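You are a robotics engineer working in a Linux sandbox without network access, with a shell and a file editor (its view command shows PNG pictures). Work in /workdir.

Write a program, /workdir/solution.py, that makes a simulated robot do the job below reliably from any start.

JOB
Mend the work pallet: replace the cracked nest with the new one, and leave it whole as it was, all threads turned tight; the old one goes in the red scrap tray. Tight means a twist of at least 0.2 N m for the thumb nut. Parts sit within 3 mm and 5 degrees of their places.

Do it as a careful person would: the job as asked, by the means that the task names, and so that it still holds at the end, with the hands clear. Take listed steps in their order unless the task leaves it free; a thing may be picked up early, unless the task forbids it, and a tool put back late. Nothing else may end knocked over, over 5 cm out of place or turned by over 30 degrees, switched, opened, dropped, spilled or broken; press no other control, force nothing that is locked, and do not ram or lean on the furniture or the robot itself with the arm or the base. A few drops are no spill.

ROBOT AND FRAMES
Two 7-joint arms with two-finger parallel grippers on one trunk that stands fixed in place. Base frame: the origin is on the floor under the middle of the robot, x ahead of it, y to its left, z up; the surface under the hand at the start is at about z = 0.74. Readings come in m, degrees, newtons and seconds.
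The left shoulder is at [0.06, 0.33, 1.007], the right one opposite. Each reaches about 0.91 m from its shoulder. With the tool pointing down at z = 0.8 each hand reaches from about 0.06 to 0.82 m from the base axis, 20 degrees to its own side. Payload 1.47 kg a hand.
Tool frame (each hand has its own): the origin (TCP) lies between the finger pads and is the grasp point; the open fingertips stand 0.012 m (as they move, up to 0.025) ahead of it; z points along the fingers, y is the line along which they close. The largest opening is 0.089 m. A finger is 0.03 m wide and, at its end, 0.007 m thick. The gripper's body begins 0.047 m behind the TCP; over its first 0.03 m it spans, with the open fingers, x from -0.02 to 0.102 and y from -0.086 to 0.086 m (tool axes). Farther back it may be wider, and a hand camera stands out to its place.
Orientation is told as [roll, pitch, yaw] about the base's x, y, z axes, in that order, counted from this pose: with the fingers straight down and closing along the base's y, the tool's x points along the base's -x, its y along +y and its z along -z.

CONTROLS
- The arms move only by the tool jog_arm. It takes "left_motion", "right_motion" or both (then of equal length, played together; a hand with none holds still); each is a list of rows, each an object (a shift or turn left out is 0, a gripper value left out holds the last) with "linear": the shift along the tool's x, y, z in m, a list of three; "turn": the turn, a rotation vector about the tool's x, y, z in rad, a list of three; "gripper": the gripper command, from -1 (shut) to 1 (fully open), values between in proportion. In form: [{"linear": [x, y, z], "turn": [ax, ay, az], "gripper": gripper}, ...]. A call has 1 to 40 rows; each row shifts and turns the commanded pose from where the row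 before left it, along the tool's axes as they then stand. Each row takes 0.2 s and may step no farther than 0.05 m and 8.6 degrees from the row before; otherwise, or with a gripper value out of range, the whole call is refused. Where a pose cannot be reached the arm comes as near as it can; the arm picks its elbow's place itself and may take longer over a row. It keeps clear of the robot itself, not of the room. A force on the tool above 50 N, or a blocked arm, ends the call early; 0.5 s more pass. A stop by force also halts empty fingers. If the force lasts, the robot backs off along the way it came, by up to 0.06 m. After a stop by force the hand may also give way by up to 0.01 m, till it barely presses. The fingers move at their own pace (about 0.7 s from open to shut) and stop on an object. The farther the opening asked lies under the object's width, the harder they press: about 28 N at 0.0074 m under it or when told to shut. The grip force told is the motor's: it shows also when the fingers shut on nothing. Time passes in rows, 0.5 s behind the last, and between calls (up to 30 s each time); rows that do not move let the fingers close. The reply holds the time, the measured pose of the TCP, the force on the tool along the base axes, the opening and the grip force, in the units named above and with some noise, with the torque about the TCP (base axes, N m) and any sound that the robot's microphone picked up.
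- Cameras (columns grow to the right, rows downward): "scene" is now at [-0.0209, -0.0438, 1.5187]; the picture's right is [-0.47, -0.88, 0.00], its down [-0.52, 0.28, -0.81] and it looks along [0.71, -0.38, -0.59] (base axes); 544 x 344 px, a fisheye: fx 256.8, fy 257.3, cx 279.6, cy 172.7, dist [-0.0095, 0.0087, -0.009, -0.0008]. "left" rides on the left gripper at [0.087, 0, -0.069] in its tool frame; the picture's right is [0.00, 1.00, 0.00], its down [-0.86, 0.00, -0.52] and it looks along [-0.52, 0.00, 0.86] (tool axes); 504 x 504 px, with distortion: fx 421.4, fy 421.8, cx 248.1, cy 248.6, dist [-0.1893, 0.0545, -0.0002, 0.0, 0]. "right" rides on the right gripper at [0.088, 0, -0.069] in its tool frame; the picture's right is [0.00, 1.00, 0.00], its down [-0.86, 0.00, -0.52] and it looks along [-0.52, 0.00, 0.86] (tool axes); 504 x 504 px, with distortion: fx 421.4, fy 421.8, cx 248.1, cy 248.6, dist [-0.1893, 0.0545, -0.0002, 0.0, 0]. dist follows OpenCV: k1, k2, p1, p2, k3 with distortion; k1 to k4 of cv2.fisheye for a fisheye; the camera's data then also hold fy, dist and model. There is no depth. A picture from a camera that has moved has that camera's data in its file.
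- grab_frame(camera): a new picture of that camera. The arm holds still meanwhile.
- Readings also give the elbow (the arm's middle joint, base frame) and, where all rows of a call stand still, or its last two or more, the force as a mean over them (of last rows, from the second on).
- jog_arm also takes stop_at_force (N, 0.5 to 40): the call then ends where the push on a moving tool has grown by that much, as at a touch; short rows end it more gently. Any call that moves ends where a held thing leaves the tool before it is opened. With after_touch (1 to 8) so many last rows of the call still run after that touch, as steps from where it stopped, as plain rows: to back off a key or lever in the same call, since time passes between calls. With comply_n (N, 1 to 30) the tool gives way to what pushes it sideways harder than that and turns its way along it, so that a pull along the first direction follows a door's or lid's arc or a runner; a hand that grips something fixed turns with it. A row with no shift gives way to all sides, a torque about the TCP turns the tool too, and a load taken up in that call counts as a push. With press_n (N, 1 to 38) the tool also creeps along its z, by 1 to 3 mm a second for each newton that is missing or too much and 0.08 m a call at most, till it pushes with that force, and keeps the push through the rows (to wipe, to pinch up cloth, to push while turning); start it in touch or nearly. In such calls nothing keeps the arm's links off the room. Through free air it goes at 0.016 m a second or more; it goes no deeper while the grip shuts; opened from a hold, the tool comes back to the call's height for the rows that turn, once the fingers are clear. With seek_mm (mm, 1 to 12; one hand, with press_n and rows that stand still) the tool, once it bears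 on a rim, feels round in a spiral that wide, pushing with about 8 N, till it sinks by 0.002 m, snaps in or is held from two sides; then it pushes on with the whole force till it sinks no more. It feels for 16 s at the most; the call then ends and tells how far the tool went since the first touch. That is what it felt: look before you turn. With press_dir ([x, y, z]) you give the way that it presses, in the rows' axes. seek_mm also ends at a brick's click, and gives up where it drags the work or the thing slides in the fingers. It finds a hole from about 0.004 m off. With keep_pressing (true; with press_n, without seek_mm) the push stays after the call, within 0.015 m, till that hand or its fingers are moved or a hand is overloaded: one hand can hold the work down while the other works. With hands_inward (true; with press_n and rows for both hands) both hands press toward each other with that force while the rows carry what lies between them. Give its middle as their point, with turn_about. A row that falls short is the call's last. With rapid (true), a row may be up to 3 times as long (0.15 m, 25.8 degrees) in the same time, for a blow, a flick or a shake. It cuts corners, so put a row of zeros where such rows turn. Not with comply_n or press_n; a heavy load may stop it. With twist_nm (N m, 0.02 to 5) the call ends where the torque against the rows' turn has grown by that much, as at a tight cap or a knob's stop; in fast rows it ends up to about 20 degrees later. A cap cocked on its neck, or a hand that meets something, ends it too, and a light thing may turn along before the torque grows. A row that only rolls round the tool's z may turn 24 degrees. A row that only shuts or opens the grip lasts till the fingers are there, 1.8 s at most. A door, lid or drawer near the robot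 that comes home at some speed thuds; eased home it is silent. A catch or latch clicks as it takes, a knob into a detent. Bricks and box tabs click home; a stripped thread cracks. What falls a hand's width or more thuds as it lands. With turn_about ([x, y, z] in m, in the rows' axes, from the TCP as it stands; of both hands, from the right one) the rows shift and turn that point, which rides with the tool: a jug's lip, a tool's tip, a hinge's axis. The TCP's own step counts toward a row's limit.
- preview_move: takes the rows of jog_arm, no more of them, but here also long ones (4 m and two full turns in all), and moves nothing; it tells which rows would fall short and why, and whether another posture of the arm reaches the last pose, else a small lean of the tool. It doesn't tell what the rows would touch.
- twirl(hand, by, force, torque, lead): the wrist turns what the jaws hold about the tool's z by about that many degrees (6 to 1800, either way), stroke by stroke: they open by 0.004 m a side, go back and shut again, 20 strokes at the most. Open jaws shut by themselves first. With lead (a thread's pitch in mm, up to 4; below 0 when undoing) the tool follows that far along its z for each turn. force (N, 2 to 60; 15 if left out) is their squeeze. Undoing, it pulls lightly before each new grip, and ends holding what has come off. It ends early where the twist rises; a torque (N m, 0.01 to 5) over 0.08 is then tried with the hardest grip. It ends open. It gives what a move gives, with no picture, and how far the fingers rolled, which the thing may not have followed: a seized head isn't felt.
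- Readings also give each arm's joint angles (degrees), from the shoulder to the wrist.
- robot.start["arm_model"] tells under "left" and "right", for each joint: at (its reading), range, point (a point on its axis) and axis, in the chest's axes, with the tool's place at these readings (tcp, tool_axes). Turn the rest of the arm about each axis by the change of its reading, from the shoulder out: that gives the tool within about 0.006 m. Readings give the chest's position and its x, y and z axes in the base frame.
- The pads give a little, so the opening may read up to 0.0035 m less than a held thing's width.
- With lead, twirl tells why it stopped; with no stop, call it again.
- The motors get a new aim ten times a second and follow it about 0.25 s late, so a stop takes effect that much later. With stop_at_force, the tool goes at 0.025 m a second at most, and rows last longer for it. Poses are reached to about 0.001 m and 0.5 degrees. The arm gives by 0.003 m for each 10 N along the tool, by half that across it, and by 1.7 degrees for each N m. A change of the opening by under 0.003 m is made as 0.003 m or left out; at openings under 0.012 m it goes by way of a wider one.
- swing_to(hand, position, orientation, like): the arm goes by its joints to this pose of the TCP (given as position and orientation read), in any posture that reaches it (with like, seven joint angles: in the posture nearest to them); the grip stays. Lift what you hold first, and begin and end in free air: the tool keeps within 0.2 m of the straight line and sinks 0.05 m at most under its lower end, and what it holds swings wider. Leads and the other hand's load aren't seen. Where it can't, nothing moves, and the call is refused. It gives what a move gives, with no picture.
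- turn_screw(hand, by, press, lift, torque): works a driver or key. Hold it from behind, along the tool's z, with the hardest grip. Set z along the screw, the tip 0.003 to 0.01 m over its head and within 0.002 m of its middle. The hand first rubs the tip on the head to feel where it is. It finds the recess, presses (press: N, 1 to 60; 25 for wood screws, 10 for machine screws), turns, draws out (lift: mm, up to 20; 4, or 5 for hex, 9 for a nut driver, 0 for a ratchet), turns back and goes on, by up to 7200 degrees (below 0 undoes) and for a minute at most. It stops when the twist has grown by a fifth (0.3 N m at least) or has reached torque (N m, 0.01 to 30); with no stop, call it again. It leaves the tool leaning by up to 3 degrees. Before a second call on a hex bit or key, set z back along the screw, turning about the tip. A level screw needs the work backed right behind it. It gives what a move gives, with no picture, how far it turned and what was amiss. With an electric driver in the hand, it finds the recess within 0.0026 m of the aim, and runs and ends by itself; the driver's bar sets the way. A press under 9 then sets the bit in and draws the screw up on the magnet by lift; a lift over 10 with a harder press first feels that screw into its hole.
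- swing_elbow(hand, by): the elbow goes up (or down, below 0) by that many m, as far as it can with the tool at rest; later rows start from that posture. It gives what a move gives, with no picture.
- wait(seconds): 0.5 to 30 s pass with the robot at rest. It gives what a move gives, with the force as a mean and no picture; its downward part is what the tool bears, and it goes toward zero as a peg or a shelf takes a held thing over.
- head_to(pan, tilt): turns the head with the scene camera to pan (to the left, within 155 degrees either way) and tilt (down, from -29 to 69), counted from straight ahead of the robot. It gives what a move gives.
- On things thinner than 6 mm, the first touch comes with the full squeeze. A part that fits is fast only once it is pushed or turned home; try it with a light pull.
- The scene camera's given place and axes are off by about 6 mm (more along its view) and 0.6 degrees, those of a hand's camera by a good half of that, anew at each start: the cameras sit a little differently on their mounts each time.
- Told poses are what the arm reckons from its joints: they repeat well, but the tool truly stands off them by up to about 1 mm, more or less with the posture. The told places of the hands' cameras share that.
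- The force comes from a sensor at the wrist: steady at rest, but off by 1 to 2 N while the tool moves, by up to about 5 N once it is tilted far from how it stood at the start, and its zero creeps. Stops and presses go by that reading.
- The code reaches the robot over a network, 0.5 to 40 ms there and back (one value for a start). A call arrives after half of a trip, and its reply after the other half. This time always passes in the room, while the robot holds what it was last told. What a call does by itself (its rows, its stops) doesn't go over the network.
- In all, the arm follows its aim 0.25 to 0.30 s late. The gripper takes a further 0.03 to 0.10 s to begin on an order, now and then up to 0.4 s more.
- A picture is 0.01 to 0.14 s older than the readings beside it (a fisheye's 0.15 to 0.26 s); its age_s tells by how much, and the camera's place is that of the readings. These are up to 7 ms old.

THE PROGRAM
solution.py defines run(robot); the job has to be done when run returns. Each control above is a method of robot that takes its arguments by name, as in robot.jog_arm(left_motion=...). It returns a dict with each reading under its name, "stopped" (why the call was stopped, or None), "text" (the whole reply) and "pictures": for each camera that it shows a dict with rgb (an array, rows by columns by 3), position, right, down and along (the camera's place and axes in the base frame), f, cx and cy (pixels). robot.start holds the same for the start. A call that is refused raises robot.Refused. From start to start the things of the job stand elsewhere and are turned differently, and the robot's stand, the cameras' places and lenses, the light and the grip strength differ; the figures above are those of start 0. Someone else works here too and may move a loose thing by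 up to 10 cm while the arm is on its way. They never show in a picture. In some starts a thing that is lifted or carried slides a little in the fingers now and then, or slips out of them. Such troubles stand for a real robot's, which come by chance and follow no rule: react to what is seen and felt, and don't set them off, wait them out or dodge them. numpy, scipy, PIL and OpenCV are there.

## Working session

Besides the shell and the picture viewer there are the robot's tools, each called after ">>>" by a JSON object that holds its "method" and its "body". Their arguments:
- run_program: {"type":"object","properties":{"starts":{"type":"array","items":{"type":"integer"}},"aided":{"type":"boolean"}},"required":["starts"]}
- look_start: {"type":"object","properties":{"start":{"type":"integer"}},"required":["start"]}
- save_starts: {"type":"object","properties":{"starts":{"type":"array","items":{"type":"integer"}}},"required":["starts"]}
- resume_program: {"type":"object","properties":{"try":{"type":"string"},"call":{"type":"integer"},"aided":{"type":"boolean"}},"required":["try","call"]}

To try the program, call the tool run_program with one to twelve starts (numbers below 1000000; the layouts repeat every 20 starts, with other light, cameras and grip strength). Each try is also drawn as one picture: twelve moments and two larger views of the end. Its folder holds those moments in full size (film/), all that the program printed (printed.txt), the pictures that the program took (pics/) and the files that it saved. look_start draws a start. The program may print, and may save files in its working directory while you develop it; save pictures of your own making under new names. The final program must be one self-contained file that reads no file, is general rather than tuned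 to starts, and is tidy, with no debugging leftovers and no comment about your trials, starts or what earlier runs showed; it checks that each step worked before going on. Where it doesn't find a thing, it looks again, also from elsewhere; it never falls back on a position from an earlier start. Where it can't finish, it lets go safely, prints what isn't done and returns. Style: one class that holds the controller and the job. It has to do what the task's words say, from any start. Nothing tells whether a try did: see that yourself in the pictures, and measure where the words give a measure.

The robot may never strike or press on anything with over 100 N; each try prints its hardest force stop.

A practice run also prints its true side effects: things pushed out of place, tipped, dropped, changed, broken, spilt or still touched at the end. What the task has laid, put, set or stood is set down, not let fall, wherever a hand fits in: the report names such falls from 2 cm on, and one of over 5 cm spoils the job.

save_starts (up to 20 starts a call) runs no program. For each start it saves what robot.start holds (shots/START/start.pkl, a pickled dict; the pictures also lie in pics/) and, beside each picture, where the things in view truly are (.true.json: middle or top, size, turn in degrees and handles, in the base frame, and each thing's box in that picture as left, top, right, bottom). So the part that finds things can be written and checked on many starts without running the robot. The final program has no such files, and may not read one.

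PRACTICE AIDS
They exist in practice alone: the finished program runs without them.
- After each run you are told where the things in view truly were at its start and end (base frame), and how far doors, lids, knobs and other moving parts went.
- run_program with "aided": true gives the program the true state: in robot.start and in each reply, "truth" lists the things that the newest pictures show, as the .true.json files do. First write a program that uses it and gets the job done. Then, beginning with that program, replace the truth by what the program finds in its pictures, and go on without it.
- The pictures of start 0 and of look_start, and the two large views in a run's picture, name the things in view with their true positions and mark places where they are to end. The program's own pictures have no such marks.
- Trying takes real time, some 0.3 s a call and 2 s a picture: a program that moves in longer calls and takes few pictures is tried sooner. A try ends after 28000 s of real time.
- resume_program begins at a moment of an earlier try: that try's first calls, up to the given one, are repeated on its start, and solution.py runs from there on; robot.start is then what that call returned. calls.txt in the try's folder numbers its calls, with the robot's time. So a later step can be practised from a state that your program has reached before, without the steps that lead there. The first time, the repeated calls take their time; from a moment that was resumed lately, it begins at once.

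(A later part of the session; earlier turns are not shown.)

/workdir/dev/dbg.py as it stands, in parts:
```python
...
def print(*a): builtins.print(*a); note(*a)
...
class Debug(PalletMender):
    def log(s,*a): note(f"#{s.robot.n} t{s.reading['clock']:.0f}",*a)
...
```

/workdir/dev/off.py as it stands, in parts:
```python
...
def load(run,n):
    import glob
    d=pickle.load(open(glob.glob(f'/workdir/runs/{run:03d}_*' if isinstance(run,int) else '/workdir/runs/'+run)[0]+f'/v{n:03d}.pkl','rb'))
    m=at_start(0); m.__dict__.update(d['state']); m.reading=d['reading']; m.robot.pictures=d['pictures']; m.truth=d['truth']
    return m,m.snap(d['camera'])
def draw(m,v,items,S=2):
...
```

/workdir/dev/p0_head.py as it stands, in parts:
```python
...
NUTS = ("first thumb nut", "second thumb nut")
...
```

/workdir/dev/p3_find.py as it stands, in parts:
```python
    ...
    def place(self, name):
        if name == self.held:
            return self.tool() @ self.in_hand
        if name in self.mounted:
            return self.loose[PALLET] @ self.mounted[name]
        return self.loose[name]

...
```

>>> {"method": "run_program", "body": {"starts": [20,21,22,23,24,25,27,28,35,36,38,39], "aided": true}}

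```text
start 20: the program ran to its end; ended at 1247 s after 810 calls; force stops 0; side effects: none; picture: runs/020_start20/film.png
truly, at the start (base frame, m): number four pallet middle [0.484, -0.024, 0.763], turned -112.0 degrees; new nest middle [0.665, 0.176, 0.755], turned -10.0 degrees; clamp frame middle [0.484, -0.024, 0.77], turned -112.0 degrees; thumb nut middle [0.504, 0.026, 0.787], turned -112.0 degrees; thumb nut middle [0.464, -0.074, 0.787], turned -112.0 degrees; cracked nest middle [0.484, -0.024, 0.775], turned -112.0 degrees; red scrap tray top [0.51, -0.28, 0.744], turned -90.0 degrees; red scrap tray middle [0.51, -0.28, 0.755], turned -90.0 degrees; pallet leaflet middle [0.758, -0.145, 0.873], turned -100.0 degrees
truly, at the end (base frame, m): number four pallet middle [0.478, -0.032, 0.763], turned -106.0 degrees; new nest middle [0.478, -0.032, 0.775], turned 74.0 degrees; clamp frame middle [0.479, -0.033, 0.77], turned -106.0 degrees; thumb nut middle [0.493, 0.02, 0.787], turned -119.0 degrees; thumb nut middle [0.464, -0.084, 0.787], turned -23.0 degrees; cracked nest middle [0.511, -0.28, 0.759], turned -21.0 degrees; red scrap tray top [0.51, -0.28, 0.744], turned -90.0 degrees; red scrap tray middle [0.51, -0.28, 0.755], turned -90.0 degrees
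Mishap: the first thumb nut was dropped.
Mishap: the second thumb nut was dropped.
Mishap: the clamp frame was dropped.
Mishap: the cracked nest was dropped.
Mishap: the cracked nest was dropped.
Mishap: the cracked nest does not stand upright.
Mishap: the first thumb nut slipped out of the fingers.
Mishap: the left hand did not get to [ 0.464 -0.077  0.844].
The first thumb nut is tight at 0.33 N m.
The second thumb nut is tight at 0.32 N m.
The pallet is mended.

start 21: the program ran to its end; ended at 504 s after 302 calls; force stops 0; side effects: none; picture: runs/020_start21/film.png
truly, at the start (base frame, m): number four pallet middle [0.407, -0.056, 0.763], turned -101.0 degrees; new nest middle [0.334, 0.229, 0.755], turned 27.0 degrees; clamp frame middle [0.407, -0.056, 0.77], turned -101.0 degrees; thumb nut middle [0.417, -0.003, 0.787], turned -101.0 degrees; thumb nut middle [0.397, -0.109, 0.787], turned -101.0 degrees; cracked nest middle [0.407, -0.056, 0.775], turned -101.0 degrees; red scrap tray top [0.51, -0.23, 0.744], turned -90.0 degrees; red scrap tray middle [0.51, -0.23, 0.755], turned -90.0 degrees; pallet leaflet middle [0.656, 0.091, 0.873], turned -110.0 degrees
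truly, at the end (base frame, m): number four pallet middle [0.407, -0.056, 0.763], turned -100.0 degrees; new nest middle [0.334, 0.229, 0.755], turned 27.0 degrees; clamp frame middle [0.407, -0.056, 0.77], turned -100.0 degrees; thumb nut middle [0.417, -0.003, 0.787], turned -100.0 degrees; thumb nut middle [0.301, -0.013, 0.752], turned 178.0 degrees; cracked nest middle [0.407, -0.056, 0.775], turned -101.0 degrees; red scrap tray top [0.51, -0.23, 0.744], turned -90.0 degrees; red scrap tray middle [0.51, -0.23, 0.755], turned -90.0 degrees
Mishap: the first thumb nut was dropped.
Mishap: the first thumb nut was dropped.
Mishap: the first thumb nut was dropped.
Mishap: the first thumb nut was not found.
Mishap: the left hand did not get to [0.781 0.194 0.909].
Mishap: the left hand did not get to [0.781 0.194 0.909].
Mishap: the left hand did not get to [0.781 0.194 0.909].
Mishap: the left hand did not get to [0.781 0.194 0.909].
Mishap: the left hand did not get to [0.781 0.194 0.909].
Mishap: the left hand did not get to [0.781 0.194 0.909].
Not done: take off the second thumb nut; take off the clamp frame; put the cracked nest in the scrap tray; fit the new nest; fit the clamp frame; screw the first thumb nut tight; screw the second thumb nut tight; check the pallet.

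start 22: the program ran to its end; ended at 675 s after 408 calls; force stops 0; side effects: none; picture: runs/020_start22/film.png
truly, at the start (base frame, m): number four pallet middle [0.455, 0.112, 0.763], turned -99.0 degrees; new nest middle [0.317, 0.356, 0.755], turned -54.0 degrees; clamp frame middle [0.455, 0.112, 0.77], turned -99.0 degrees; thumb nut middle [0.463, 0.166, 0.787], turned -99.0 degrees; thumb nut middle [0.446, 0.059, 0.787], turned -99.0 degrees; cracked nest middle [0.455, 0.112, 0.775], turned -99.0 degrees; red scrap tray top [0.46, -0.18, 0.744], turned -90.0 degrees; red scrap tray middle [0.46, -0.18, 0.755], turned -90.0 degrees; pallet leaflet middle [0.685, -0.058, 0.873], turned -80.0 degrees
truly, at the end (base frame, m): number four pallet middle [0.427, 0.112, 0.763], turned -99.0 degrees; new nest middle [0.427, 0.113, 0.775], turned 81.0 degrees; clamp frame middle [0.349, 0.108, 0.745], turned -99.0 degrees; thumb nut middle [0.341, 0.217, 0.752], turned -62.0 degrees; thumb nut middle [0.319, 0.144, 0.752], turned -75.0 degrees; cracked nest middle [0.462, -0.178, 0.759], turned -99.0 degrees; red scrap tray top [0.46, -0.18, 0.744], turned -90.0 degrees; red scrap tray middle [0.46, -0.18, 0.755], turned -90.0 degrees
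Mishap: the clamp frame was dropped.
Mishap: the cracked nest was dropped.
Mishap: the fingers met something on the way to the cracked nest.
Mishap: the fingers met something on the way to the clamp frame.
Mishap: the fingers met something on the way to the clamp frame.
Mishap: the fingers met something on the way to the clamp frame.
Mishap: the fingers met something on the way to the clamp frame.
Mishap: the fingers met something on the way to the clamp frame.
Mishap: the fingers met something on the way to the clamp frame.
Mishap: the fingers met something on the way to the clamp frame.
Not done: fit the clamp frame; screw the first thumb nut tight; screw the second thumb nut tight; check the pallet.

start 23: the program ran to its end; ended at 1233 s after 830 calls; force stops 0; side effects: none; picture: runs/020_start23/film.png
truly, at the start (base frame, m): number four pallet middle [0.526, -0.07, 0.763], turned -74.0 degrees; new nest middle [0.377, -0.06, 0.755], turned -54.0 degrees; clamp frame middle [0.526, -0.07, 0.77], turned -74.0 degrees; thumb nut middle [0.511, -0.018, 0.787], turned -74.0 degrees; thumb nut middle [0.541, -0.122, 0.787], turned -74.0 degrees; cracked nest middle [0.526, -0.07, 0.775], turned -74.0 degrees; red scrap tray top [0.51, -0.28, 0.744], turned -90.0 degrees; red scrap tray middle [0.51, -0.28, 0.755], turned -90.0 degrees
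truly, at the end (base frame, m): number four pallet middle [0.522, -0.063, 0.763], turned -61.0 degrees; new nest middle [0.522, -0.063, 0.775], turned -61.0 degrees; clamp frame middle [0.522, -0.063, 0.77], turned -61.0 degrees; thumb nut middle [0.496, -0.016, 0.787], turned -171.0 degrees; thumb nut middle [0.549, -0.111, 0.787], turned 47.0 degrees; cracked nest middle [0.511, -0.28, 0.759], turned -73.0 degrees; red scrap tray top [0.51, -0.28, 0.744], turned -90.0 degrees; red scrap tray middle [0.51, -0.28, 0.755], turned -90.0 degrees
Mishap: the cracked nest was dropped.
Mishap: the fingers did not close squarely on the cracked nest.
Mishap: the cracked nest was dropped.
Mishap: the cracked nest does not stand upright.
Mishap: the cracked nest was dropped.
Mishap: the cracked nest was dropped.
Mishap: the new nest was dropped.
The first thumb nut is tight at 0.30 N m.
The second thumb nut is tight at 0.30 N m.
The pallet is mended.

start 24: the program ran to its end; ended at 1153 s after 704 calls; force stops 0; side effects: none; picture: runs/020_start24/film.png
truly, at the start (base frame, m): number four pallet middle [0.442, 0.118, 0.763], turned -136.0 degrees; new nest middle [0.435, 0.286, 0.755], turned -72.0 degrees; clamp frame middle [0.442, 0.118, 0.77], turned -136.0 degrees; thumb nut middle [0.481, 0.155, 0.787], turned -136.0 degrees; thumb nut middle [0.403, 0.08, 0.787], turned -136.0 degrees; cracked nest middle [0.442, 0.118, 0.775], turned -136.0 degrees; red scrap tray top [0.506, -0.058, 0.744], turned 179.0 degrees; red scrap tray middle [0.506, -0.058, 0.755], turned 179.0 degrees; pallet leaflet middle [0.698, 0.163, 0.873], turned -90.0 degrees
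truly, at the end (base frame, m): number four pallet middle [0.449, 0.115, 0.763], turned -139.0 degrees; new nest middle [0.449, 0.114, 0.775], turned -139.0 degrees; clamp frame middle [0.45, 0.114, 0.77], turned -139.0 degrees; thumb nut middle [0.49, 0.15, 0.787], turned -146.0 degrees; thumb nut middle [0.408, 0.079, 0.787], turned -120.0 degrees; cracked nest middle [0.509, -0.061, 0.759], turned 165.0 degrees; red scrap tray top [0.508, -0.06, 0.744], turned 180.0 degrees
Mishap: the second thumb nut was dropped.
Mishap: the fingers met something on the way to the second thumb nut.
Mishap: the left hand did not get to [0.289 0.061 0.909].
Mishap: the second thumb nut was dropped.
Mishap: the second thumb nut was dropped.
Mishap: the cracked nest was dropped.
Mishap: the new nest was dropped.
The first thumb nut is tight at 0.31 N m.
The second thumb nut is tight at 0.32 N m.
The pallet is mended.

start 25: the program ran to its end; ended at 818 s after 504 calls; force stops 0; side effects: none; picture: runs/020_start25/film.png
truly, at the start (base frame, m): number four pallet middle [0.488, 0.022, 0.763], turned -112.0 degrees; new nest middle [0.536, 0.227, 0.755], turned 24.0 degrees; clamp frame middle [0.488, 0.022, 0.77], turned -112.0 degrees; thumb nut middle [0.508, 0.072, 0.787], turned -112.0 degrees; thumb nut middle [0.468, -0.028, 0.787], turned -112.0 degrees; cracked nest middle [0.488, 0.022, 0.775], turned -112.0 degrees; red scrap tray top [0.56, -0.18, 0.744], turned -90.0 degrees; red scrap tray middle [0.56, -0.18, 0.755], turned -90.0 degrees; pallet leaflet middle [0.794, -0.023, 0.873], turned -105.0 degrees
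truly, at the end (base frame, m): number four pallet middle [0.487, 0.023, 0.763], turned -111.0 degrees; new nest middle [0.49, 0.032, 0.778], turned 68.0 degrees; clamp frame middle [0.374, -0.128, 0.745], turned -111.0 degrees; thumb nut middle [0.402, 0.176, 0.752], turned -62.0 degrees; thumb nut middle [0.37, 0.084, 0.752], turned -79.0 degrees; cracked nest middle [0.562, -0.179, 0.759], turned -81.0 degrees; red scrap tray top [0.56, -0.18, 0.744], turned -90.0 degrees; red scrap tray middle [0.56, -0.18, 0.755], turned -90.0 degrees
Mishap: the second thumb nut was dropped.
Mishap: the new nest was dropped.
Mishap: the fingers did not close squarely on the new nest.
Mishap: the fingers met something on the way to the new nest.
Mishap: the new nest was not found.
Mishap: the new nest was not found.
Mishap: the fingers met something on the way to the new nest.
Mishap: the fingers met something on the way to the new nest.
Mishap: the new nest was not found.
Mishap: the fingers did not close squarely on the new nest.
Not done: fit the new nest; fit the clamp frame; screw the first thumb nut tight; screw the second thumb nut tight; check the pallet.

start 27: the program ran to its end; ended at 1020 s after 638 calls; force stops 0; side effects: none; picture: runs/020_start27/film.png
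truly, at the start (base frame, m): number four pallet middle [0.365, -0.091, 0.763], turned -84.0 degrees; new nest middle [0.463, 0.08, 0.755], turned 160.0 degrees; clamp frame middle [0.365, -0.091, 0.77], turned -84.0 degrees; thumb nut middle [0.359, -0.037, 0.787], turned -84.0 degrees; thumb nut middle [0.371, -0.145, 0.787], turned -84.0 degrees; cracked nest middle [0.365, -0.091, 0.775], turned -84.0 degrees; red scrap tray top [0.46, -0.28, 0.744], turned -90.0 degrees; pallet leaflet middle [0.677, -0.023, 0.873], turned -101.0 degrees; red scrap tray middle [0.46, -0.28, 0.755], turned -90.0 degrees
truly, at the end (base frame, m): number four pallet middle [0.367, -0.088, 0.763], turned -90.0 degrees; new nest middle [0.367, -0.089, 0.775], turned 90.0 degrees; clamp frame middle [0.367, -0.089, 0.77], turned -90.0 degrees; thumb nut middle [0.368, -0.142, 0.787], turned -124.0 degrees; thumb nut middle [0.367, -0.034, 0.787], turned 154.0 degrees; cracked nest middle [0.462, -0.28, 0.759], turned -83.0 degrees; red scrap tray top [0.46, -0.28, 0.744], turned -90.0 degrees; red scrap tray middle [0.46, -0.28, 0.755], turned -90.0 degrees
Mishap: the second thumb nut was dropped.
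Mishap: the clamp frame was dropped.
Mishap: the clamp frame was dropped.
Mishap: the first thumb nut was dropped.
Mishap: the first thumb nut was dropped.
The first thumb nut is tight at 0.30 N m.
Mishap: the second thumb nut was not found.
The second thumb nut is tight at 0.29 N m.
The pallet is mended.

start 28: the program ran to its end; ended at 918 s after 586 calls; force stops 0; side effects: none; picture: runs/020_start28/film.png
truly, at the start (base frame, m): number four pallet middle [0.33, 0.121, 0.763], turned -100.0 degrees; new nest middle [0.442, 0.105, 0.755], turned -100.0 degrees; clamp frame middle [0.33, 0.121, 0.77], turned -100.0 degrees; thumb nut middle [0.339, 0.174, 0.787], turned -100.0 degrees; thumb nut middle [0.321, 0.068, 0.787], turned -100.0 degrees; cracked nest middle [0.33, 0.121, 0.775], turned -100.0 degrees; red scrap tray top [0.421, -0.089, 0.744], turned -180.0 degrees; red scrap tray middle [0.421, -0.089, 0.755], turned -180.0 degrees; pallet leaflet middle [0.687, 0.147, 0.873], turned -95.0 degrees
truly, at the end (base frame, m): number four pallet middle [0.347, 0.107, 0.763], turned -98.0 degrees; new nest middle [0.347, 0.106, 0.775], turned -98.0 degrees; clamp frame middle [0.347, 0.106, 0.77], turned -98.0 degrees; thumb nut middle [0.27, -0.02, 0.752], turned -69.0 degrees; thumb nut middle [0.329, 0.273, 0.752], turned -48.0 degrees; cracked nest middle [0.442, -0.088, 0.759], turned -39.0 degrees; red scrap tray top [0.441, -0.089, 0.744], turned 179.0 degrees
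Mishap: the first thumb nut slipped out of the fingers.
Mishap: the cracked nest was dropped.
Mishap: the cracked nest was dropped.
Mishap: the clamp frame was dropped.
Mishap: the clamp frame was dropped.
Mishap: the fingers did not close squarely on the clamp frame.
Mishap: the clamp frame was dropped.
Mishap: the first thumb nut was not found.
Mishap: the right hand did not get to [0.317 0.309 0.91 ].
Mishap: the right hand did not get to [ 0.73 -0.    0.91].
Not done: screw the first thumb nut tight; screw the second thumb nut tight; check the pallet.

start 35: the program ran to its end; ended at 1063 s after 649 calls; force stops 0; side effects: none; picture: runs/020_start35/film.png
truly, at the start (base frame, m): number four pallet middle [0.433, -0.006, 0.763], turned -133.0 degrees; new nest middle [0.349, 0.223, 0.755], turned -100.0 degrees; clamp frame middle [0.433, -0.006, 0.77], turned -133.0 degrees; thumb nut middle [0.469, 0.034, 0.787], turned -133.0 degrees; thumb nut middle [0.396, -0.046, 0.787], turned -133.0 degrees; cracked nest middle [0.433, -0.006, 0.775], turned -133.0 degrees; red scrap tray top [0.46, -0.23, 0.744], turned -90.0 degrees; red scrap tray middle [0.46, -0.23, 0.755], turned -90.0 degrees; pallet leaflet middle [0.703, 0.127, 0.873], turned -76.0 degrees
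truly, at the end (base frame, m): number four pallet middle [0.446, -0.019, 0.763], turned -129.0 degrees; new nest middle [0.446, -0.02, 0.775], turned -129.0 degrees; clamp frame middle [0.446, -0.02, 0.77], turned -129.0 degrees; thumb nut middle [0.48, 0.023, 0.787], turned 93.0 degrees; thumb nut middle [0.412, -0.061, 0.787], turned 162.0 degrees; cracked nest middle [0.463, -0.231, 0.759], turned -71.0 degrees; red scrap tray top [0.46, -0.23, 0.744], turned -90.0 degrees; red scrap tray middle [0.46, -0.23, 0.755], turned -90.0 degrees
Mishap: the first thumb nut was dropped.
Mishap: the first thumb nut slipped out of the fingers.
Mishap: the first thumb nut is not seen clearly in the fingers.
Mishap: the clamp frame was dropped.
Mishap: the clamp frame was dropped.
Mishap: the clamp frame was dropped.
Mishap: the new nest slipped out of the fingers.
Mishap: the new nest was dropped.
The first thumb nut is tight at 0.31 N m.
The second thumb nut is tight at 0.33 N m.
The pallet is mended.

start 36: the program ran to its end; ended at 379 s after 236 calls; force stops 0; side effects: none; picture: runs/020_start36/film.png
truly, at the start (base frame, m): number four pallet middle [0.335, 0.12, 0.763], turned -104.0 degrees; new nest middle [0.459, 0.072, 0.755], turned -176.0 degrees; clamp frame middle [0.335, 0.12, 0.77], turned -104.0 degrees; thumb nut middle [0.349, 0.172, 0.787], turned -104.0 degrees; thumb nut middle [0.322, 0.067, 0.787], turned -104.0 degrees; cracked nest middle [0.335, 0.12, 0.775], turned -104.0 degrees; red scrap tray top [0.46, -0.13, 0.744], turned -90.0 degrees; red scrap tray middle [0.46, -0.13, 0.755], turned -90.0 degrees; pallet leaflet middle [0.698, 0.062, 0.873], turned -94.0 degrees
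truly, at the end (base frame, m): number four pallet middle [0.335, 0.12, 0.763], turned -104.0 degrees; new nest middle [0.459, 0.072, 0.755], turned -176.0 degrees; clamp frame middle [0.335, 0.12, 0.77], turned -104.0 degrees; thumb nut middle [0.347, 0.172, 0.787], turned -103.0 degrees; thumb nut middle [0.325, 0.312, 0.754], turned 80.0 degrees; cracked nest middle [0.335, 0.12, 0.775], turned -104.0 degrees; red scrap tray top [0.46, -0.13, 0.744], turned -90.0 degrees; red scrap tray middle [0.46, -0.13, 0.755], turned -90.0 degrees
Mishap: the first thumb nut was dropped.
Mishap: the first thumb nut was dropped.
Mishap: the fingers did not close squarely on the first thumb nut.
Mishap: the first thumb nut slipped out of the fingers.
Mishap: the first thumb nut slipped out of the fingers.
Mishap: the first thumb nut was dropped.
Mishap: the first thumb nut was dropped.
Mishap: the left hand did not get to [0.308 0.318 0.837].
Mishap: the left hand did not get to [0.308 0.318 0.837].
Mishap: the left hand did not get to [0.308 0.318 0.837].
Not done: take off the second thumb nut; take off the clamp frame; put the cracked nest in the scrap tray; fit the new nest; fit the clamp frame; screw the first thumb nut tight; screw the second thumb nut tight; check the pallet.

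start 38: the program ran to its end; ended at 1022 s after 620 calls; force stops 0; side effects: none; picture: runs/020_start38/film.png
truly, at the start (base frame, m): number four pallet middle [0.429, 0.196, 0.763], turned -109.0 degrees; new nest middle [0.553, 0.351, 0.755], turned 86.0 degrees; clamp frame middle [0.429, 0.196, 0.77], turned -109.0 degrees; thumb nut middle [0.447, 0.247, 0.787], turned -109.0 degrees; thumb nut middle [0.411, 0.145, 0.787], turned -109.0 degrees; cracked nest middle [0.429, 0.196, 0.775], turned -109.0 degrees; red scrap tray top [0.525, -0.006, 0.744], turned -86.0 degrees; red scrap tray middle [0.525, -0.006, 0.755], turned -86.0 degrees; pallet leaflet middle [0.77, 0.09, 0.873], turned -78.0 degrees
truly, at the end (base frame, m): number four pallet middle [0.426, 0.203, 0.763], turned -106.0 degrees; new nest middle [0.426, 0.203, 0.775], turned 74.0 degrees; clamp frame middle [0.426, 0.203, 0.77], turned -106.0 degrees; thumb nut middle [0.44, 0.255, 0.787], turned -61.0 degrees; thumb nut middle [0.411, 0.151, 0.787], turned 128.0 degrees; cracked nest middle [0.527, -0.005, 0.759], turned -109.0 degrees; red scrap tray top [0.525, -0.006, 0.744], turned -86.0 degrees
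Mishap: the clamp frame was dropped.
Mishap: the first thumb nut was dropped.
Mishap: the first thumb nut was dropped.
Mishap: the first thumb nut was dropped.
Mishap: the first thumb nut slipped out of the fingers.
Mishap: the first thumb nut was dropped.
Mishap: the left hand did not get to [0.294 0.275 0.909].
Mishap: the left hand did not get to [0.294 0.275 0.909].
The first thumb nut is tight at 0.31 N m.
The second thumb nut is tight at 0.32 N m.
The pallet is mended.

start 39: the program ran to its end; ended at 931 s after 545 calls; force stops 0; side effects: none; picture: runs/020_start39/film.png
truly, at the start (base frame, m): number four pallet middle [0.34, 0.043, 0.763], turned -127.0 degrees; new nest middle [0.482, 0.188, 0.755], turned -108.0 degrees; clamp frame middle [0.34, 0.043, 0.77], turned -127.0 degrees; thumb nut middle [0.373, 0.086, 0.787], turned -127.0 degrees; thumb nut middle [0.308, 0.0, 0.787], turned -127.0 degrees; cracked nest middle [0.34, 0.043, 0.775], turned -127.0 degrees; red scrap tray top [0.46, -0.18, 0.744], turned -90.0 degrees; pallet leaflet middle [0.645, 0.093, 0.873], turned -92.0 degrees; red scrap tray middle [0.46, -0.18, 0.755], turned -90.0 degrees
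truly, at the end (base frame, m): number four pallet middle [0.347, 0.032, 0.763], turned -117.0 degrees; new nest middle [0.347, 0.032, 0.775], turned -117.0 degrees; clamp frame middle [0.347, 0.032, 0.77], turned -117.0 degrees; thumb nut middle [0.372, 0.08, 0.787], turned -6.0 degrees; thumb nut middle [0.323, -0.016, 0.787], turned -90.0 degrees; cracked nest middle [0.461, -0.18, 0.759], turned -127.0 degrees; red scrap tray top [0.46, -0.18, 0.744], turned -90.0 degrees; red scrap tray middle [0.46, -0.18, 0.755], turned -90.0 degrees
Mishap: the second thumb nut was dropped.
Mishap: the second thumb nut is not seen clearly in the fingers.
Mishap: the clamp frame was dropped.
Mishap: the clamp frame was dropped.
Mishap: the clamp frame was dropped.
Mishap: the clamp frame was dropped.
The first thumb nut is tight at 0.31 N m.
The second thumb nut is tight at 0.32 N m.
The pallet is mended.
```

```bash
cd /workdir; cat > dev/rec.sh <<'E'
#!/bin/bash
# compact recovery log
grep -h "SEARCH\|SETTLED\|Mishap\|grasp\|STEP\|stopped\|set_down" runs/$1/log.txt | sed -e 's/ thumb nut/N/g; s/cracked nest/OLD/g; s/new nest/NEW/g; s/clamp frame/FR/g; s/ t[0-9]* / /; s/before .* cpu/cpu/; s/, /,/g; s/\.0\([],]\)/\1/g; s/; the commanded.*//' | cut -c1-${2:-170}
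E
chmod +x dev/rec.sh; dev/rec.sh 020_start21; echo; dev/rec.sh 020_start36; grep -h "spun\|resisted" runs/020_start2[0-4]/log.txt | cut -c1-150 | head -20
```

```text
#0 === STEP 0 survey () cpu 0.4
#23 === STEP 1 take_off ('firstN',) cpu 1.8
Mishap: the firstN was dropped.
#99 SEARCH 'firstN' [95,97,99] [0.3445,0.0194,0.7644] cpu 0.2
#99 SETTLED firstN False  [0.94,0.93,0.51,0.55,0.53,0.57] [341,20,754] lean 89 [([0.417,-0.003],0.775,-100,0),([0.34,0.021],0.736,92,90)]
#99   grasp [  3. -20.   0.] 0.028 crowd 14 strain -15 [-16.8,0,25.5][180,68.8,180]
#102   grasp [  3. -20.   0.] 0.028 crowd 14 strain -24 [-16.8,0,25.5][180,68.8,180]
Mishap: the firstN was dropped.
#122 SEARCH 'firstN' [118,120,122] [0.3304,0.0322,0.7644] cpu 0.2
#122 SETTLED firstN False  [0.54,0.92,0.89,0.58,0.59,0.53] [342,21,753] lean 64 [([0.417,-0.003],0.775,-100,0),([0.341,0.022],0.732,-9,64)]
#122   grasp [ 23. -20.   0.] 0.028 crowd 5 strain -15 [-12.6,0,31.9][180,44.3,180]
#125   grasp [ 23. -20.   0.] 0.028 crowd 10 strain -21 [-12.6,0,31.9][180,44.3,180]
Mishap: the firstN was dropped.
#145 SEARCH 'firstN' [141,143,145] [0.33,0.0434,0.7644] cpu 0.2
#151 SEARCH 'firstN' [147,149,151] [0.2911,0.0018,0.7528] cpu 0.2
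#151 SETTLED firstN False  [0.86,0.89,0.68,0.72,0.64,0.72] [291,2,753] lean 179 [([0.417,-0.003],0.775,-100,0),([0.29,0.003],0.74,-125,180)]
#151   grasp [27.  0.  0.] 0.028 crowd 30 strain 6 [-0.3,-0,1][0,0.9,0]
#154   grasp [27.  0.  0.] 0.028 crowd 30 strain 0 [-0.3,0,1][0,0.9,0]
#164   set_down True [170.  58.   0.] [54.9,48.1,22.4,154.7,60,-82.5,10.1]
#172 SEARCH 'firstN' [168,170,172] [0.3223,0.0705,0.7644] cpu 0.2
#172 SETTLED firstN False  [0.89,0.87,0.66,0.62,0.63,0.86] [357,59,753] lean 177 [([0.417,-0.003],0.775,-100,0),([0.355,0.059],0.74,5,180)]
#172   grasp [ 19. -20.   0.] 0.028 crowd 35 strain -15 [1.9,0,4.9][0,23.1,0]
#175   grasp [ 19. -20.   0.] 0.028 crowd 35 strain -22 [1.9,0,4.9][0,23.1,0]
#184   set_down True [170.  58.   0.] [128.8,51.9,-33.9,162.5,58.1,-38.5,45.2]
#192 SEARCH 'firstN' [188,190,192] [0.3223,0.0701,0.7644] cpu 0.2
#192 SETTLED firstN False  [0.88,0.88,0.89,0.56,0.6,0.89] [326,69,754] lean 91 [([0.417,-0.003],0.775,-100,0),([0.325,0.069],0.736,80,90)]
#192   grasp [170. -20.   0.] 0.028 crowd 36 strain 71 [-17,-0,25][180,70.7,180]
Mishap: the firstN was not found.
Mishap: the left hand did not get to [0.781 0.194 0.909].
Mishap: the left hand did not get to [0.781 0.194 0.909].
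Mishap: the left hand did not get to [0.781 0.194 0.909].
Mishap: the left hand did not get to [0.781 0.194 0.909].
Mishap: the left hand did not get to [0.781 0.194 0.909].
Mishap: the left hand did not get to [0.781 0.194 0.909].

#0 === STEP 0 survey () cpu 0.4
#23 === STEP 1 take_off ('firstN',) cpu 1.7
Mishap: the firstN was dropped.
#99 SEARCH 'firstN' [95,97,99] [0.3277,0.1514,0.7651] cpu 0.3
#99 SETTLED firstN False  [0.88,0.48,0.48,0.51,0.5,0.44] [337,131,799] lean 52 [([0.347,0.172],0.775,-103,0),([0.338,0.133],0.777,-80,52)]
#99   grasp [177.   0.   0.] 0.028 crowd 41 strain 55 [-14.1,0,35.2][180,51.7,-180]
#102   grasp [177.   0.   0.] 0.028 crowd 38 strain 48 [-14.1,0,35.2][180,51.7,-180]
Mishap: the firstN was dropped.
#122 SEARCH 'firstN' [118,120,122] [0.3378,0.271,0.7651] cpu 0.2
#122 SETTLED firstN False  [0.83,0.66,0.57,0.69,0.66,0.65] [318,286,754] lean 179 [([0.347,0.172],0.775,-103,0),([0.319,0.288],0.74,-162,180)]
#122   grasp [282.   0.   1.] 0.028 crowd 34 strain 15 [-0.4,0,1][0.6,1,30]
#127   grasp [282.   0.   1.] 0.028 crowd 34 strain 25 [-0.4,0,1][0.6,1,30]
Mishap: the fingers did not close squarely on the firstN.
#144 SEARCH 'firstN' [140,142,144] [0.3178,0.2863,0.7651] cpu 0.2
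#150 SEARCH 'firstN' [146,148,150] [0.3006,0.3633,0.7504] cpu 0.2
#150 SETTLED firstN False  [0.68,0.55,0.65,0.84,0.67,0.63] [300,367,753] lean 177 [([0.347,0.172],0.775,-103,0),([0.3,0.368],0.74,-160,180)]
#150   grasp [ 58. -10.   0.] 0.028 crowd 34 strain 18 [0.9,0,4][-0,13.2,-0]
#153   grasp [58.  0.  0.] 0.028 crowd 16 strain 0 [-1,0,3.5][-0,3.2,-0]
  #159 jog_arm stopped in row 1 (left hand): the held thing left the tool
Mishap: the firstN slipped out of the fingers.
#173 SEARCH 'firstN' [169,171,173] [0.302,0.3644,0.7651] cpu 0.2
#173 SETTLED firstN False  [0.72,0.83,0.75,0.66,0.82,0.62] [301,366,753] lean 178 [([0.347,0.172],0.775,-103,0),([0.302,0.367],0.74,-157,179)]
#173   grasp [52.  0.  0.] 0.028 crowd 38 strain 10 [-0.5,0,1][-0,1.7,0]
#176   grasp [52.  0.  0.] 0.028 crowd 38 strain 0 [-0.5,0,1][-0,1.7,0]
  #181 jog_arm stopped in row 3 (left hand): the held thing left the tool
Mishap: the firstN slipped out of the fingers.
#195 SEARCH 'firstN' [191,193,195] [0.3029,0.3645,0.7651] cpu 0.2
#195 SETTLED firstN False  [0.73,0.83,0.68,0.59,0.66,0.58] [302,365,753] lean 178 [([0.347,0.172],0.775,-103,0),([0.302,0.366],0.74,-157,180)]
#195   grasp [ 65. -10.   0.] 0.028 crowd 34 strain 6 [1.3,0,3.9][-0,11.9,-0]
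#200   grasp [ 65. -10.   0.] 0.028 crowd 34 strain 0 [1.3,0,3.9][-0,11.9,-0]
Mishap: the firstN was dropped.
#220 SEARCH 'firstN' [216,218,220] [0.3102,0.3424,0.7651] cpu 0.2
#220 SETTLED firstN False  [0.88,0.87,0.49,0.59,0.49,0.53] [289,327,752] lean 66 [([0.347,0.172],0.775,-103,0),([0.289,0.328],0.729,141,65)]
#220   grasp [254. -10.   0.] 0.028 crowd 0 strain 31 [-14.9,0,29.2][180,55.6,180]
#223   grasp [254. -10.   0.] 0.028 crowd 0 strain 20 [-14.9,0,29.2][180,55.6,180]
Mishap: the firstN was dropped.
Mishap: the left hand did not get to [0.308 0.318 0.837].
Mishap: the left hand did not get to [0.308 0.318 0.837].
Mishap: the left hand did not get to [0.308 0.318 0.837].
#75 t163   spun False [-1.1, -0.7, 0.1, 0.1, 0.2, 0.1, -0.5, 0.5, 0.6, 0.4, -0.1, 0.3, 0.6, 0.3, 0.5, 0.7, 0.1, 0.3, -0.3, 0.4, 0.3, -0.7]
#172 t346   spun False [-0.7, 0.0, -0.6, 0.2, -0.1, 0.5, 0.3, 0.1, 0.7, 0.5, 0.4, 0.1, -0.2, -0.2, 1.1, 0.3, -0.3, 0.2, 0.2, -0.1, 0.3]
#675 t1014   spun False [-1.5, -0.4, -1.2, -0.1, -0.8, -0.7, -0.8, -0.1, -0.3, -0.1, -0.4, -0.3]
#688 t1051   resisted -1 (7,) -0.11 0.0
#763 t1181   spun False [-0.3, -0.2, 0.0, -0.6, -0.1, -0.7, -0.4, -0.6, 0.1, 0.0, -0.5, 0.2, 0.2]
#776 t1215   resisted -1 (7,) -0.12 0.0
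#73 t153   spun False [-0.7, -0.4, -0.4, -0.3, 0.1, 0.1, 0.6, 0.4, 0.3, 0.4, 0.3, 0.8, 0.3, 0.4, 0.2, 0.5, 0.4, 0.7, -0.2, 0.1, -0.1]
#73 t156   spun False [0.1, 0.2, 0.2, 0.1, 0.0, -0.1, 0.2, 0.4, 0.0, 0.1, 0.3, -0.1, 0.1, 0.7, 0.2, 0.5, 0.3, 0.4, -0.2, 0.1, -0.1]
#142 t298   spun False [-0.6, -0.5, 0.2, 0.4, 0.5, 0.1, 0.5, 0.1, 0.3, 0.3, 0.4, 0.6, -0.2, 0.2, 0.5, 0.3, 0.6, 0.1, 0.2, 0.3, 0.4]
#75 t161   spun False [-1.6, -1.3, -0.1, -0.1, -0.1, 0.2, 0.0, 0.4, 0.6, 0.2, 0.1, 0.1, 0.1, 0.7, -0.2, 0.6, 0.1, 0.4, -0.2, -0.3, 0.3, 0.8]
#144 t298   spun False [-1.3, 0.0, -0.4, -0.2, 0.5, -0.3, 0.4, 0.0, 0.0, 0.5, 0.4, 0.2, 0.2, 0.1, -0.1, 2.0, 0.0, -0.1, 0.1, -0.2, -0.5]
#686 t993   spun False [-1.9, -1.5, -0.7, -1.0, -0.3, 0.0, -0.4, -0.8, -0.8, 0.8, -0.5, -0.5, -0.4]
#697 t1021   resisted -1 (7,) -0.04 0.1
#777 t1152   spun False [-2.9, -0.3, -0.1, -1.6, -0.5, -0.6, -0.8, -0.5, -0.9, 0.8, -0.3, -1.2]
#790 t1190   resisted -1 (7,) -0.06 0.0
#73 t151   spun False [0.0, -0.4, 0.1, 0.1, 0.4, 0.2, 0.4, 0.2, 0.0, 0.6, -0.1, 0.6, 0.5, 0.8, 0.0, 0.4, 0.4, 0.2, 0.4, -0.7, 0.1]
#142 t298   spun False [-0.1, -0.4, 0.0, -0.2, 0.2, 0.2, 0.2, 0.4, 0.9, 0.7, 0.4, 0.4, 0.3, 0.5, -0.1, 0.6, 0.0, 0.7, -0.3, -0.3, -0.3]
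#573 t933   spun False [-1.1, -0.3, -0.7, -0.4, -0.5, -0.4, -0.1, -0.5, -0.3, -0.2, -0.4, -0.5, 1.2]
#586 t965   resisted -1 (7,) -0.04 0.0
#661 t1088   spun False [-0.5, -0.5, 0.2, -0.4, -0.3, -0.4, -0.4, -0.2, -0.2, -0.7, -0.6, -0.6, -0.6]
```

```bash
cd /workdir; sed -n '/#122 .*SETTLED/,/#182/p' runs/020_start36/log.txt | cut -c1-210 | head -32; echo;  sed -n '/#192 .*SETTLED/,$p' runs/020_start21/log.txt | cut -c1-200 | head -22; python3 - <<'E'
import sys; sys.path.insert(0,'/workdir/dev')
from off import *
ims=[]
for r,n in (('020_start36',127),('020_start36',153),('020_start36',158),('020_start36',180),('020_start21',195),('020_start21',197)):
    try: m,v=load(r,n)
    except Exception as e: print(e); continue
    ims.append(cv2.resize(draw(m,v,[(NUTS[0],m.place(NUTS[0]))]),(450,450),interpolation=cv2.INTER_AREA))
while len(ims)<6: ims.append(ims[0]*0)
cv2.imwrite('pics/m.png',np.vstack([np.hstack(ims[:3]),np.hstack(ims[3:])]))
E
```

```text
#122 t214 SETTLED first thumb nut False  [0.83, 0.66, 0.57, 0.69, 0.66, 0.65] [318.0, 286.0, 754.0] lean 179 [([0.347, 0.172], 0.775, -103.0, 0), ([0.319, 0.288], 0.74, -162.0, 180)]
#122 t214   grasp [282.   0.   1.] 0.028 crowd 34 strain 15 [-0.4, 0.0, 1.0][0.6, 1.0, 30.0]
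#125 t220 spot first thumb nut False [0.51, 0.42] [318.0, 286.0, 766.1][180.0, -1.4, 72.2] [([0.347, 0.172], 0.775, -103.0, 0), ([0.319, 0.288], 0.74, -162.0, 180)]
#127 t227 spot first thumb nut True [0.87] [317.8, 286.0, 766.1][180.0, -1.4, 72.2] [([0.347, 0.172], 0.775, -103.0, 0), ([0.319, 0.288], 0.74, -162.0, 180)]
#127 t227   grasp [282.   0.   1.] 0.028 crowd 34 strain 25 [-0.4, 0.0, 1.0][0.6, 1.0, 30.0]
Mishap: the fingers did not close squarely on the first thumb nut.
#138 t252 spot pallet True [0.93] [334.4, 117.9, 740.1][0.0, 0.0, 76.4] [([0.335, 0.12], 0.74, -104.0, 0)]
#144 t259 SEARCH 'first thumb nut' [140, 142, 144] [0.3178, 0.2863, 0.7651] before [] cpu 0.2
#150 t268 SEARCH 'first thumb nut' [146, 148, 150] [0.3006, 0.3633, 0.7504] before [0.7, 0.52, 0.5, 0.56, 0.48, 0.48] cpu 0.2
#150 t268 SETTLED first thumb nut False  [0.68, 0.55, 0.65, 0.84, 0.67, 0.63] [300.0, 367.0, 753.0] lean 177 [([0.347, 0.172], 0.775, -103.0, 0), ([0.3, 0.368], 0.74, -160.0, 180)]
#150 t268   grasp [ 58. -10.   0.] 0.028 crowd 34 strain 18 [0.9, 0.0, 4.0][-0.0, 13.2, -0.0]
#153 t273 spot first thumb nut True [0.73, 0.38] [299.6, 367.4, 765.0][-180.0, -3.2, -122.1] [([0.347, 0.172], 0.775, -103.0, 0), ([0.3, 0.368], 0.74, -160.0, 180)]
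#153 t273   grasp [58.  0.  0.] 0.028 crowd 16 strain 0 [-1.0, 0.0, 3.5][-0.0, 3.2, -0.0]
#158 t279 took first thumb nut [0.69, 0.79] [-1.0, -1.4, 3.9][0.0, 3.2, 0.1] bias [0.8, -0.1, -0.9][0.0, 0.0, 0.0] w 0.028 0.1
  #159 jog_arm stopped in row 1 (left hand): the held thing left the tool; the commanded pose is now the measured one {}
Mishap: the first thumb nut slipped out of the fingers.
#167 t289 spot pallet True [0.9] [333.9, 118.1, 740.1][0.0, 0.0, 76.3] [([0.335, 0.12], 0.74, -104.0, 0)]
#173 t296 SEARCH 'first thumb nut' [169, 171, 173] [0.302, 0.3644, 0.7651] before [] cpu 0.2
#173 t296 SETTLED first thumb nut False  [0.72, 0.83, 0.75, 0.66, 0.82, 0.62] [301.0, 366.0, 753.0] lean 178 [([0.347, 0.172], 0.775, -103.0, 0), ([0.302, 0.367], 0.74, -157.0, 179)]
#173 t296   grasp [52.  0.  0.] 0.028 crowd 38 strain 10 [-0.5, 0.0, 1.0][-0.0, 1.7, 0.0]
#176 t301 spot first thumb nut True [0.59, 0.48] [301.4, 365.3, 765.3][-180.0, -1.7, -128.1] [([0.347, 0.172], 0.775, -103.0, 0), ([0.302, 0.367], 0.74, -157.0, 179)]
#176 t301   grasp [52.  0.  0.] 0.028 crowd 38 strain 0 [-0.5, 0.0, 1.0][-0.0, 1.7, 0.0]
  #181 jog_arm stopped in row 3 (left hand): the held thing left the tool; the commanded pose is now the measured one {}
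Mishap: the first thumb nut slipped out of the fingers.
#189 t316 spot pallet True [0.62, 0.82, 0.92] [334.0, 118.1, 740.1][0.0, 0.0, 76.4] [([0.335, 0.12], 0.74, -104.0, 0)]
#195 t323 SEARCH 'first thumb nut' [191, 193, 195] [0.3029, 0.3645, 0.7651] before [] cpu 0.2
#195 t323 SETTLED first thumb nut False  [0.73, 0.83, 0.68, 0.59, 0.66, 0.58] [302.0, 365.0, 753.0] lean 178 [([0.347, 0.172], 0.775, -103.0, 0), ([0.302, 0.366], 0.74, -157.0, 180)]
#195 t323   grasp [ 65. -10.   0.] 0.028 crowd 34 strain 6 [1.3, 0.0, 3.9][-0.0, 11.9, -0.0]
#198 t328 spot first thumb nut False [0.53, 0.38] [302.0, 365.3, 765.1][-180.0, -1.9, -115.3] [([0.347, 0.172], 0.775, -103.0, 0), ([0.302, 0.366], 0.74, -157.0, 180)]
#200 t330 spot first thumb nut True [0.83] [302.5, 365.9, 765.1][-180.0, -1.9, -115.3] [([0.347, 0.172], 0.775, -103.0, 0), ([0.302, 0.366], 0.74, -157.0, 180)]
#200 t330   grasp [ 65. -10.   0.] 0.028 crowd 34 strain 0 [1.3, 0.0, 3.9][-0.0, 11.9, -0.0]
#205 t336 took first thumb nut [0.69, 0.79] [2.3, -1.6, 4.3][-0.2, 11.7, 0.3] bias [0.9, -0.1, -0.9][0.0, 0.0, 0.0] w 0.0272 27.9

#192 t324 SETTLED first thumb nut False  [0.88, 0.88, 0.89, 0.56, 0.6, 0.89] [326.0, 69.0, 754.0] lean 91 [([0.417, -0.003], 0.775, -100.0, 0), ([0.325, 0.069], 0.736, 80.0, 90)]
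#192 t324   grasp [170. -20.   0.] 0.028 crowd 36 strain 71 [-17.0, -0.0, 25.0][180.0, 70.7, 180.0]
#195 t328 spot first thumb nut False [0.0, 0.47] [314.3, 70.7, 754.3][180.0, -89.3, -10.0] [([0.417, -0.003], 0.775, -100.0, 0), ([0.301, 0.005], 0.737, 79.0, 90)]
#197 t334 spot first thumb nut False [0.0, 0.5] [314.3, 70.7, 754.3][180.0, -89.3, -10.0] [([0.417, -0.003], 0.775, -100.0, 0), ([0.301, -0.013], 0.732, 178.0, 64)]
#199 t336 spot first thumb nut True [0.0, 0.68, 0.73] [635.0, 23.3, 739.4][0.0, 0.0, 0.0] [([0.417, -0.003], 0.775, -100.0, 0), ([0.301, -0.013], 0.732, 178.0, 64)]
  #200 MOVED pallet leaflet [18.  0.  3.] 13 []
#201 t339 spot first thumb nut False [0.06, 0.54, 0.52, 0.14] [635.0, 23.3, 739.4][0.0, 0.0, 0.0] [([0.417, -0.003], 0.775, -100.0, 0), ([0.301, -0.013], 0.732, 178.0, 64)]
#207 t351 spot first thumb nut True [0.0, 0.56, 0.62] [628.3, -82.2, 739.4][0.0, 0.0, 0.0] [([0.417, -0.003], 0.775, -100.0, 0), ([0.301, -0.013], 0.732, 178.0, 64)]
  #208 MOVED pallet leaflet [10.  2.  2.] 15 []
#209 t354 spot first thumb nut True [0.0, 0.57, 0.44] [593.6, -65.2, 739.4][0.0, 0.0, 0.0] [([0.417, -0.003], 0.775, -100.0, 0), ([0.301, -0.013], 0.732, 178.0, 64)]
#211 t356 spot first thumb nut False [0.39, 0.5, 0.46] [593.6, -65.2, 739.4][0.0, 0.0, 0.0] [([0.417, -0.003], 0.775, -100.0, 0), ([0.301, -0.013], 0.732, 178.0, 64)]
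#213 t360 spot first thumb nut True [0.0, 0.62, 0.47] [296.0, -9.1, 739.4][0.0, 0.0, 0.0] [([0.417, -0.003], 0.775, -100.0, 0), ([0.301, -0.013], 0.732, 178.0, 64)]
#215 t362 spot first thumb nut False [0.49, 0.46] [296.0, -9.1, 739.4][0.0, 0.0, 0.0] [([0.417, -0.003], 0.775, -100.0, 0), ([0.301, -0.013], 0.732, 178.0, 64)]
#217 t364 spot first thumb nut False [0.53, 0.53] [296.0, -9.1, 739.4][0.0, 0.0, 0.0] [([0.417, -0.003], 0.775, -100.0, 0), ([0.301, -0.013], 0.732, 178.0, 64)]
#219 t366 spot first thumb nut True [0.46, 0.51, 0.71] [668.4, 16.9, 739.4][0.0, 0.0, 0.0] [([0.417, -0.003], 0.775, -100.0, 0), ([0.301, -0.013], 0.732, 178.0, 64)]
  #220 MOVED pallet leaflet [14.  1.  3.] 13 []
#221 t369 spot first thumb nut True [0.0, 0.62, 0.52, 0.88, 0.2] [753.1, 226.9, 739.4][0.0, 0.0, 0.0] [([0.417, -0.003], 0.775, -100.0, 0), ([0.301, -0.013], 0.732, 178.0, 64)]
  #222 MOVED pallet leaflet [58. 25.  1.] 7 []
#223 t371 spot first thumb nut False [0.0, 0.45, 0.46] [753.1, 226.9, 739.4][0.0, 0.0, 0.0] [([0.417, -0.003], 0.775, -100.0, 0), ([0.301, -0.013], 0.732, 178.0, 64)]
#225 t375 spot first thumb nut False [0.0] [753.1, 226.9, 739.4][0.0, 0.0, 0.0] [([0.417, -0.003], 0.775, -100.0, 0), ([0.301, -0.013], 0.732, 178.0, 64)]
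#227 t377 spot first thumb nut False [0.0, 0.54] [753.1, 226.9, 739.4][0.0, 0.0, 0.0] [([0.417, -0.003], 0.775, -100.0, 0), ([0.301, -0.013], 0.732, 178.0, 64)]
Mishap: the first thumb nut was not found.
[Errno 2] No such file or directory: '/workdir/runs/020_start36/v158.pkl'
```

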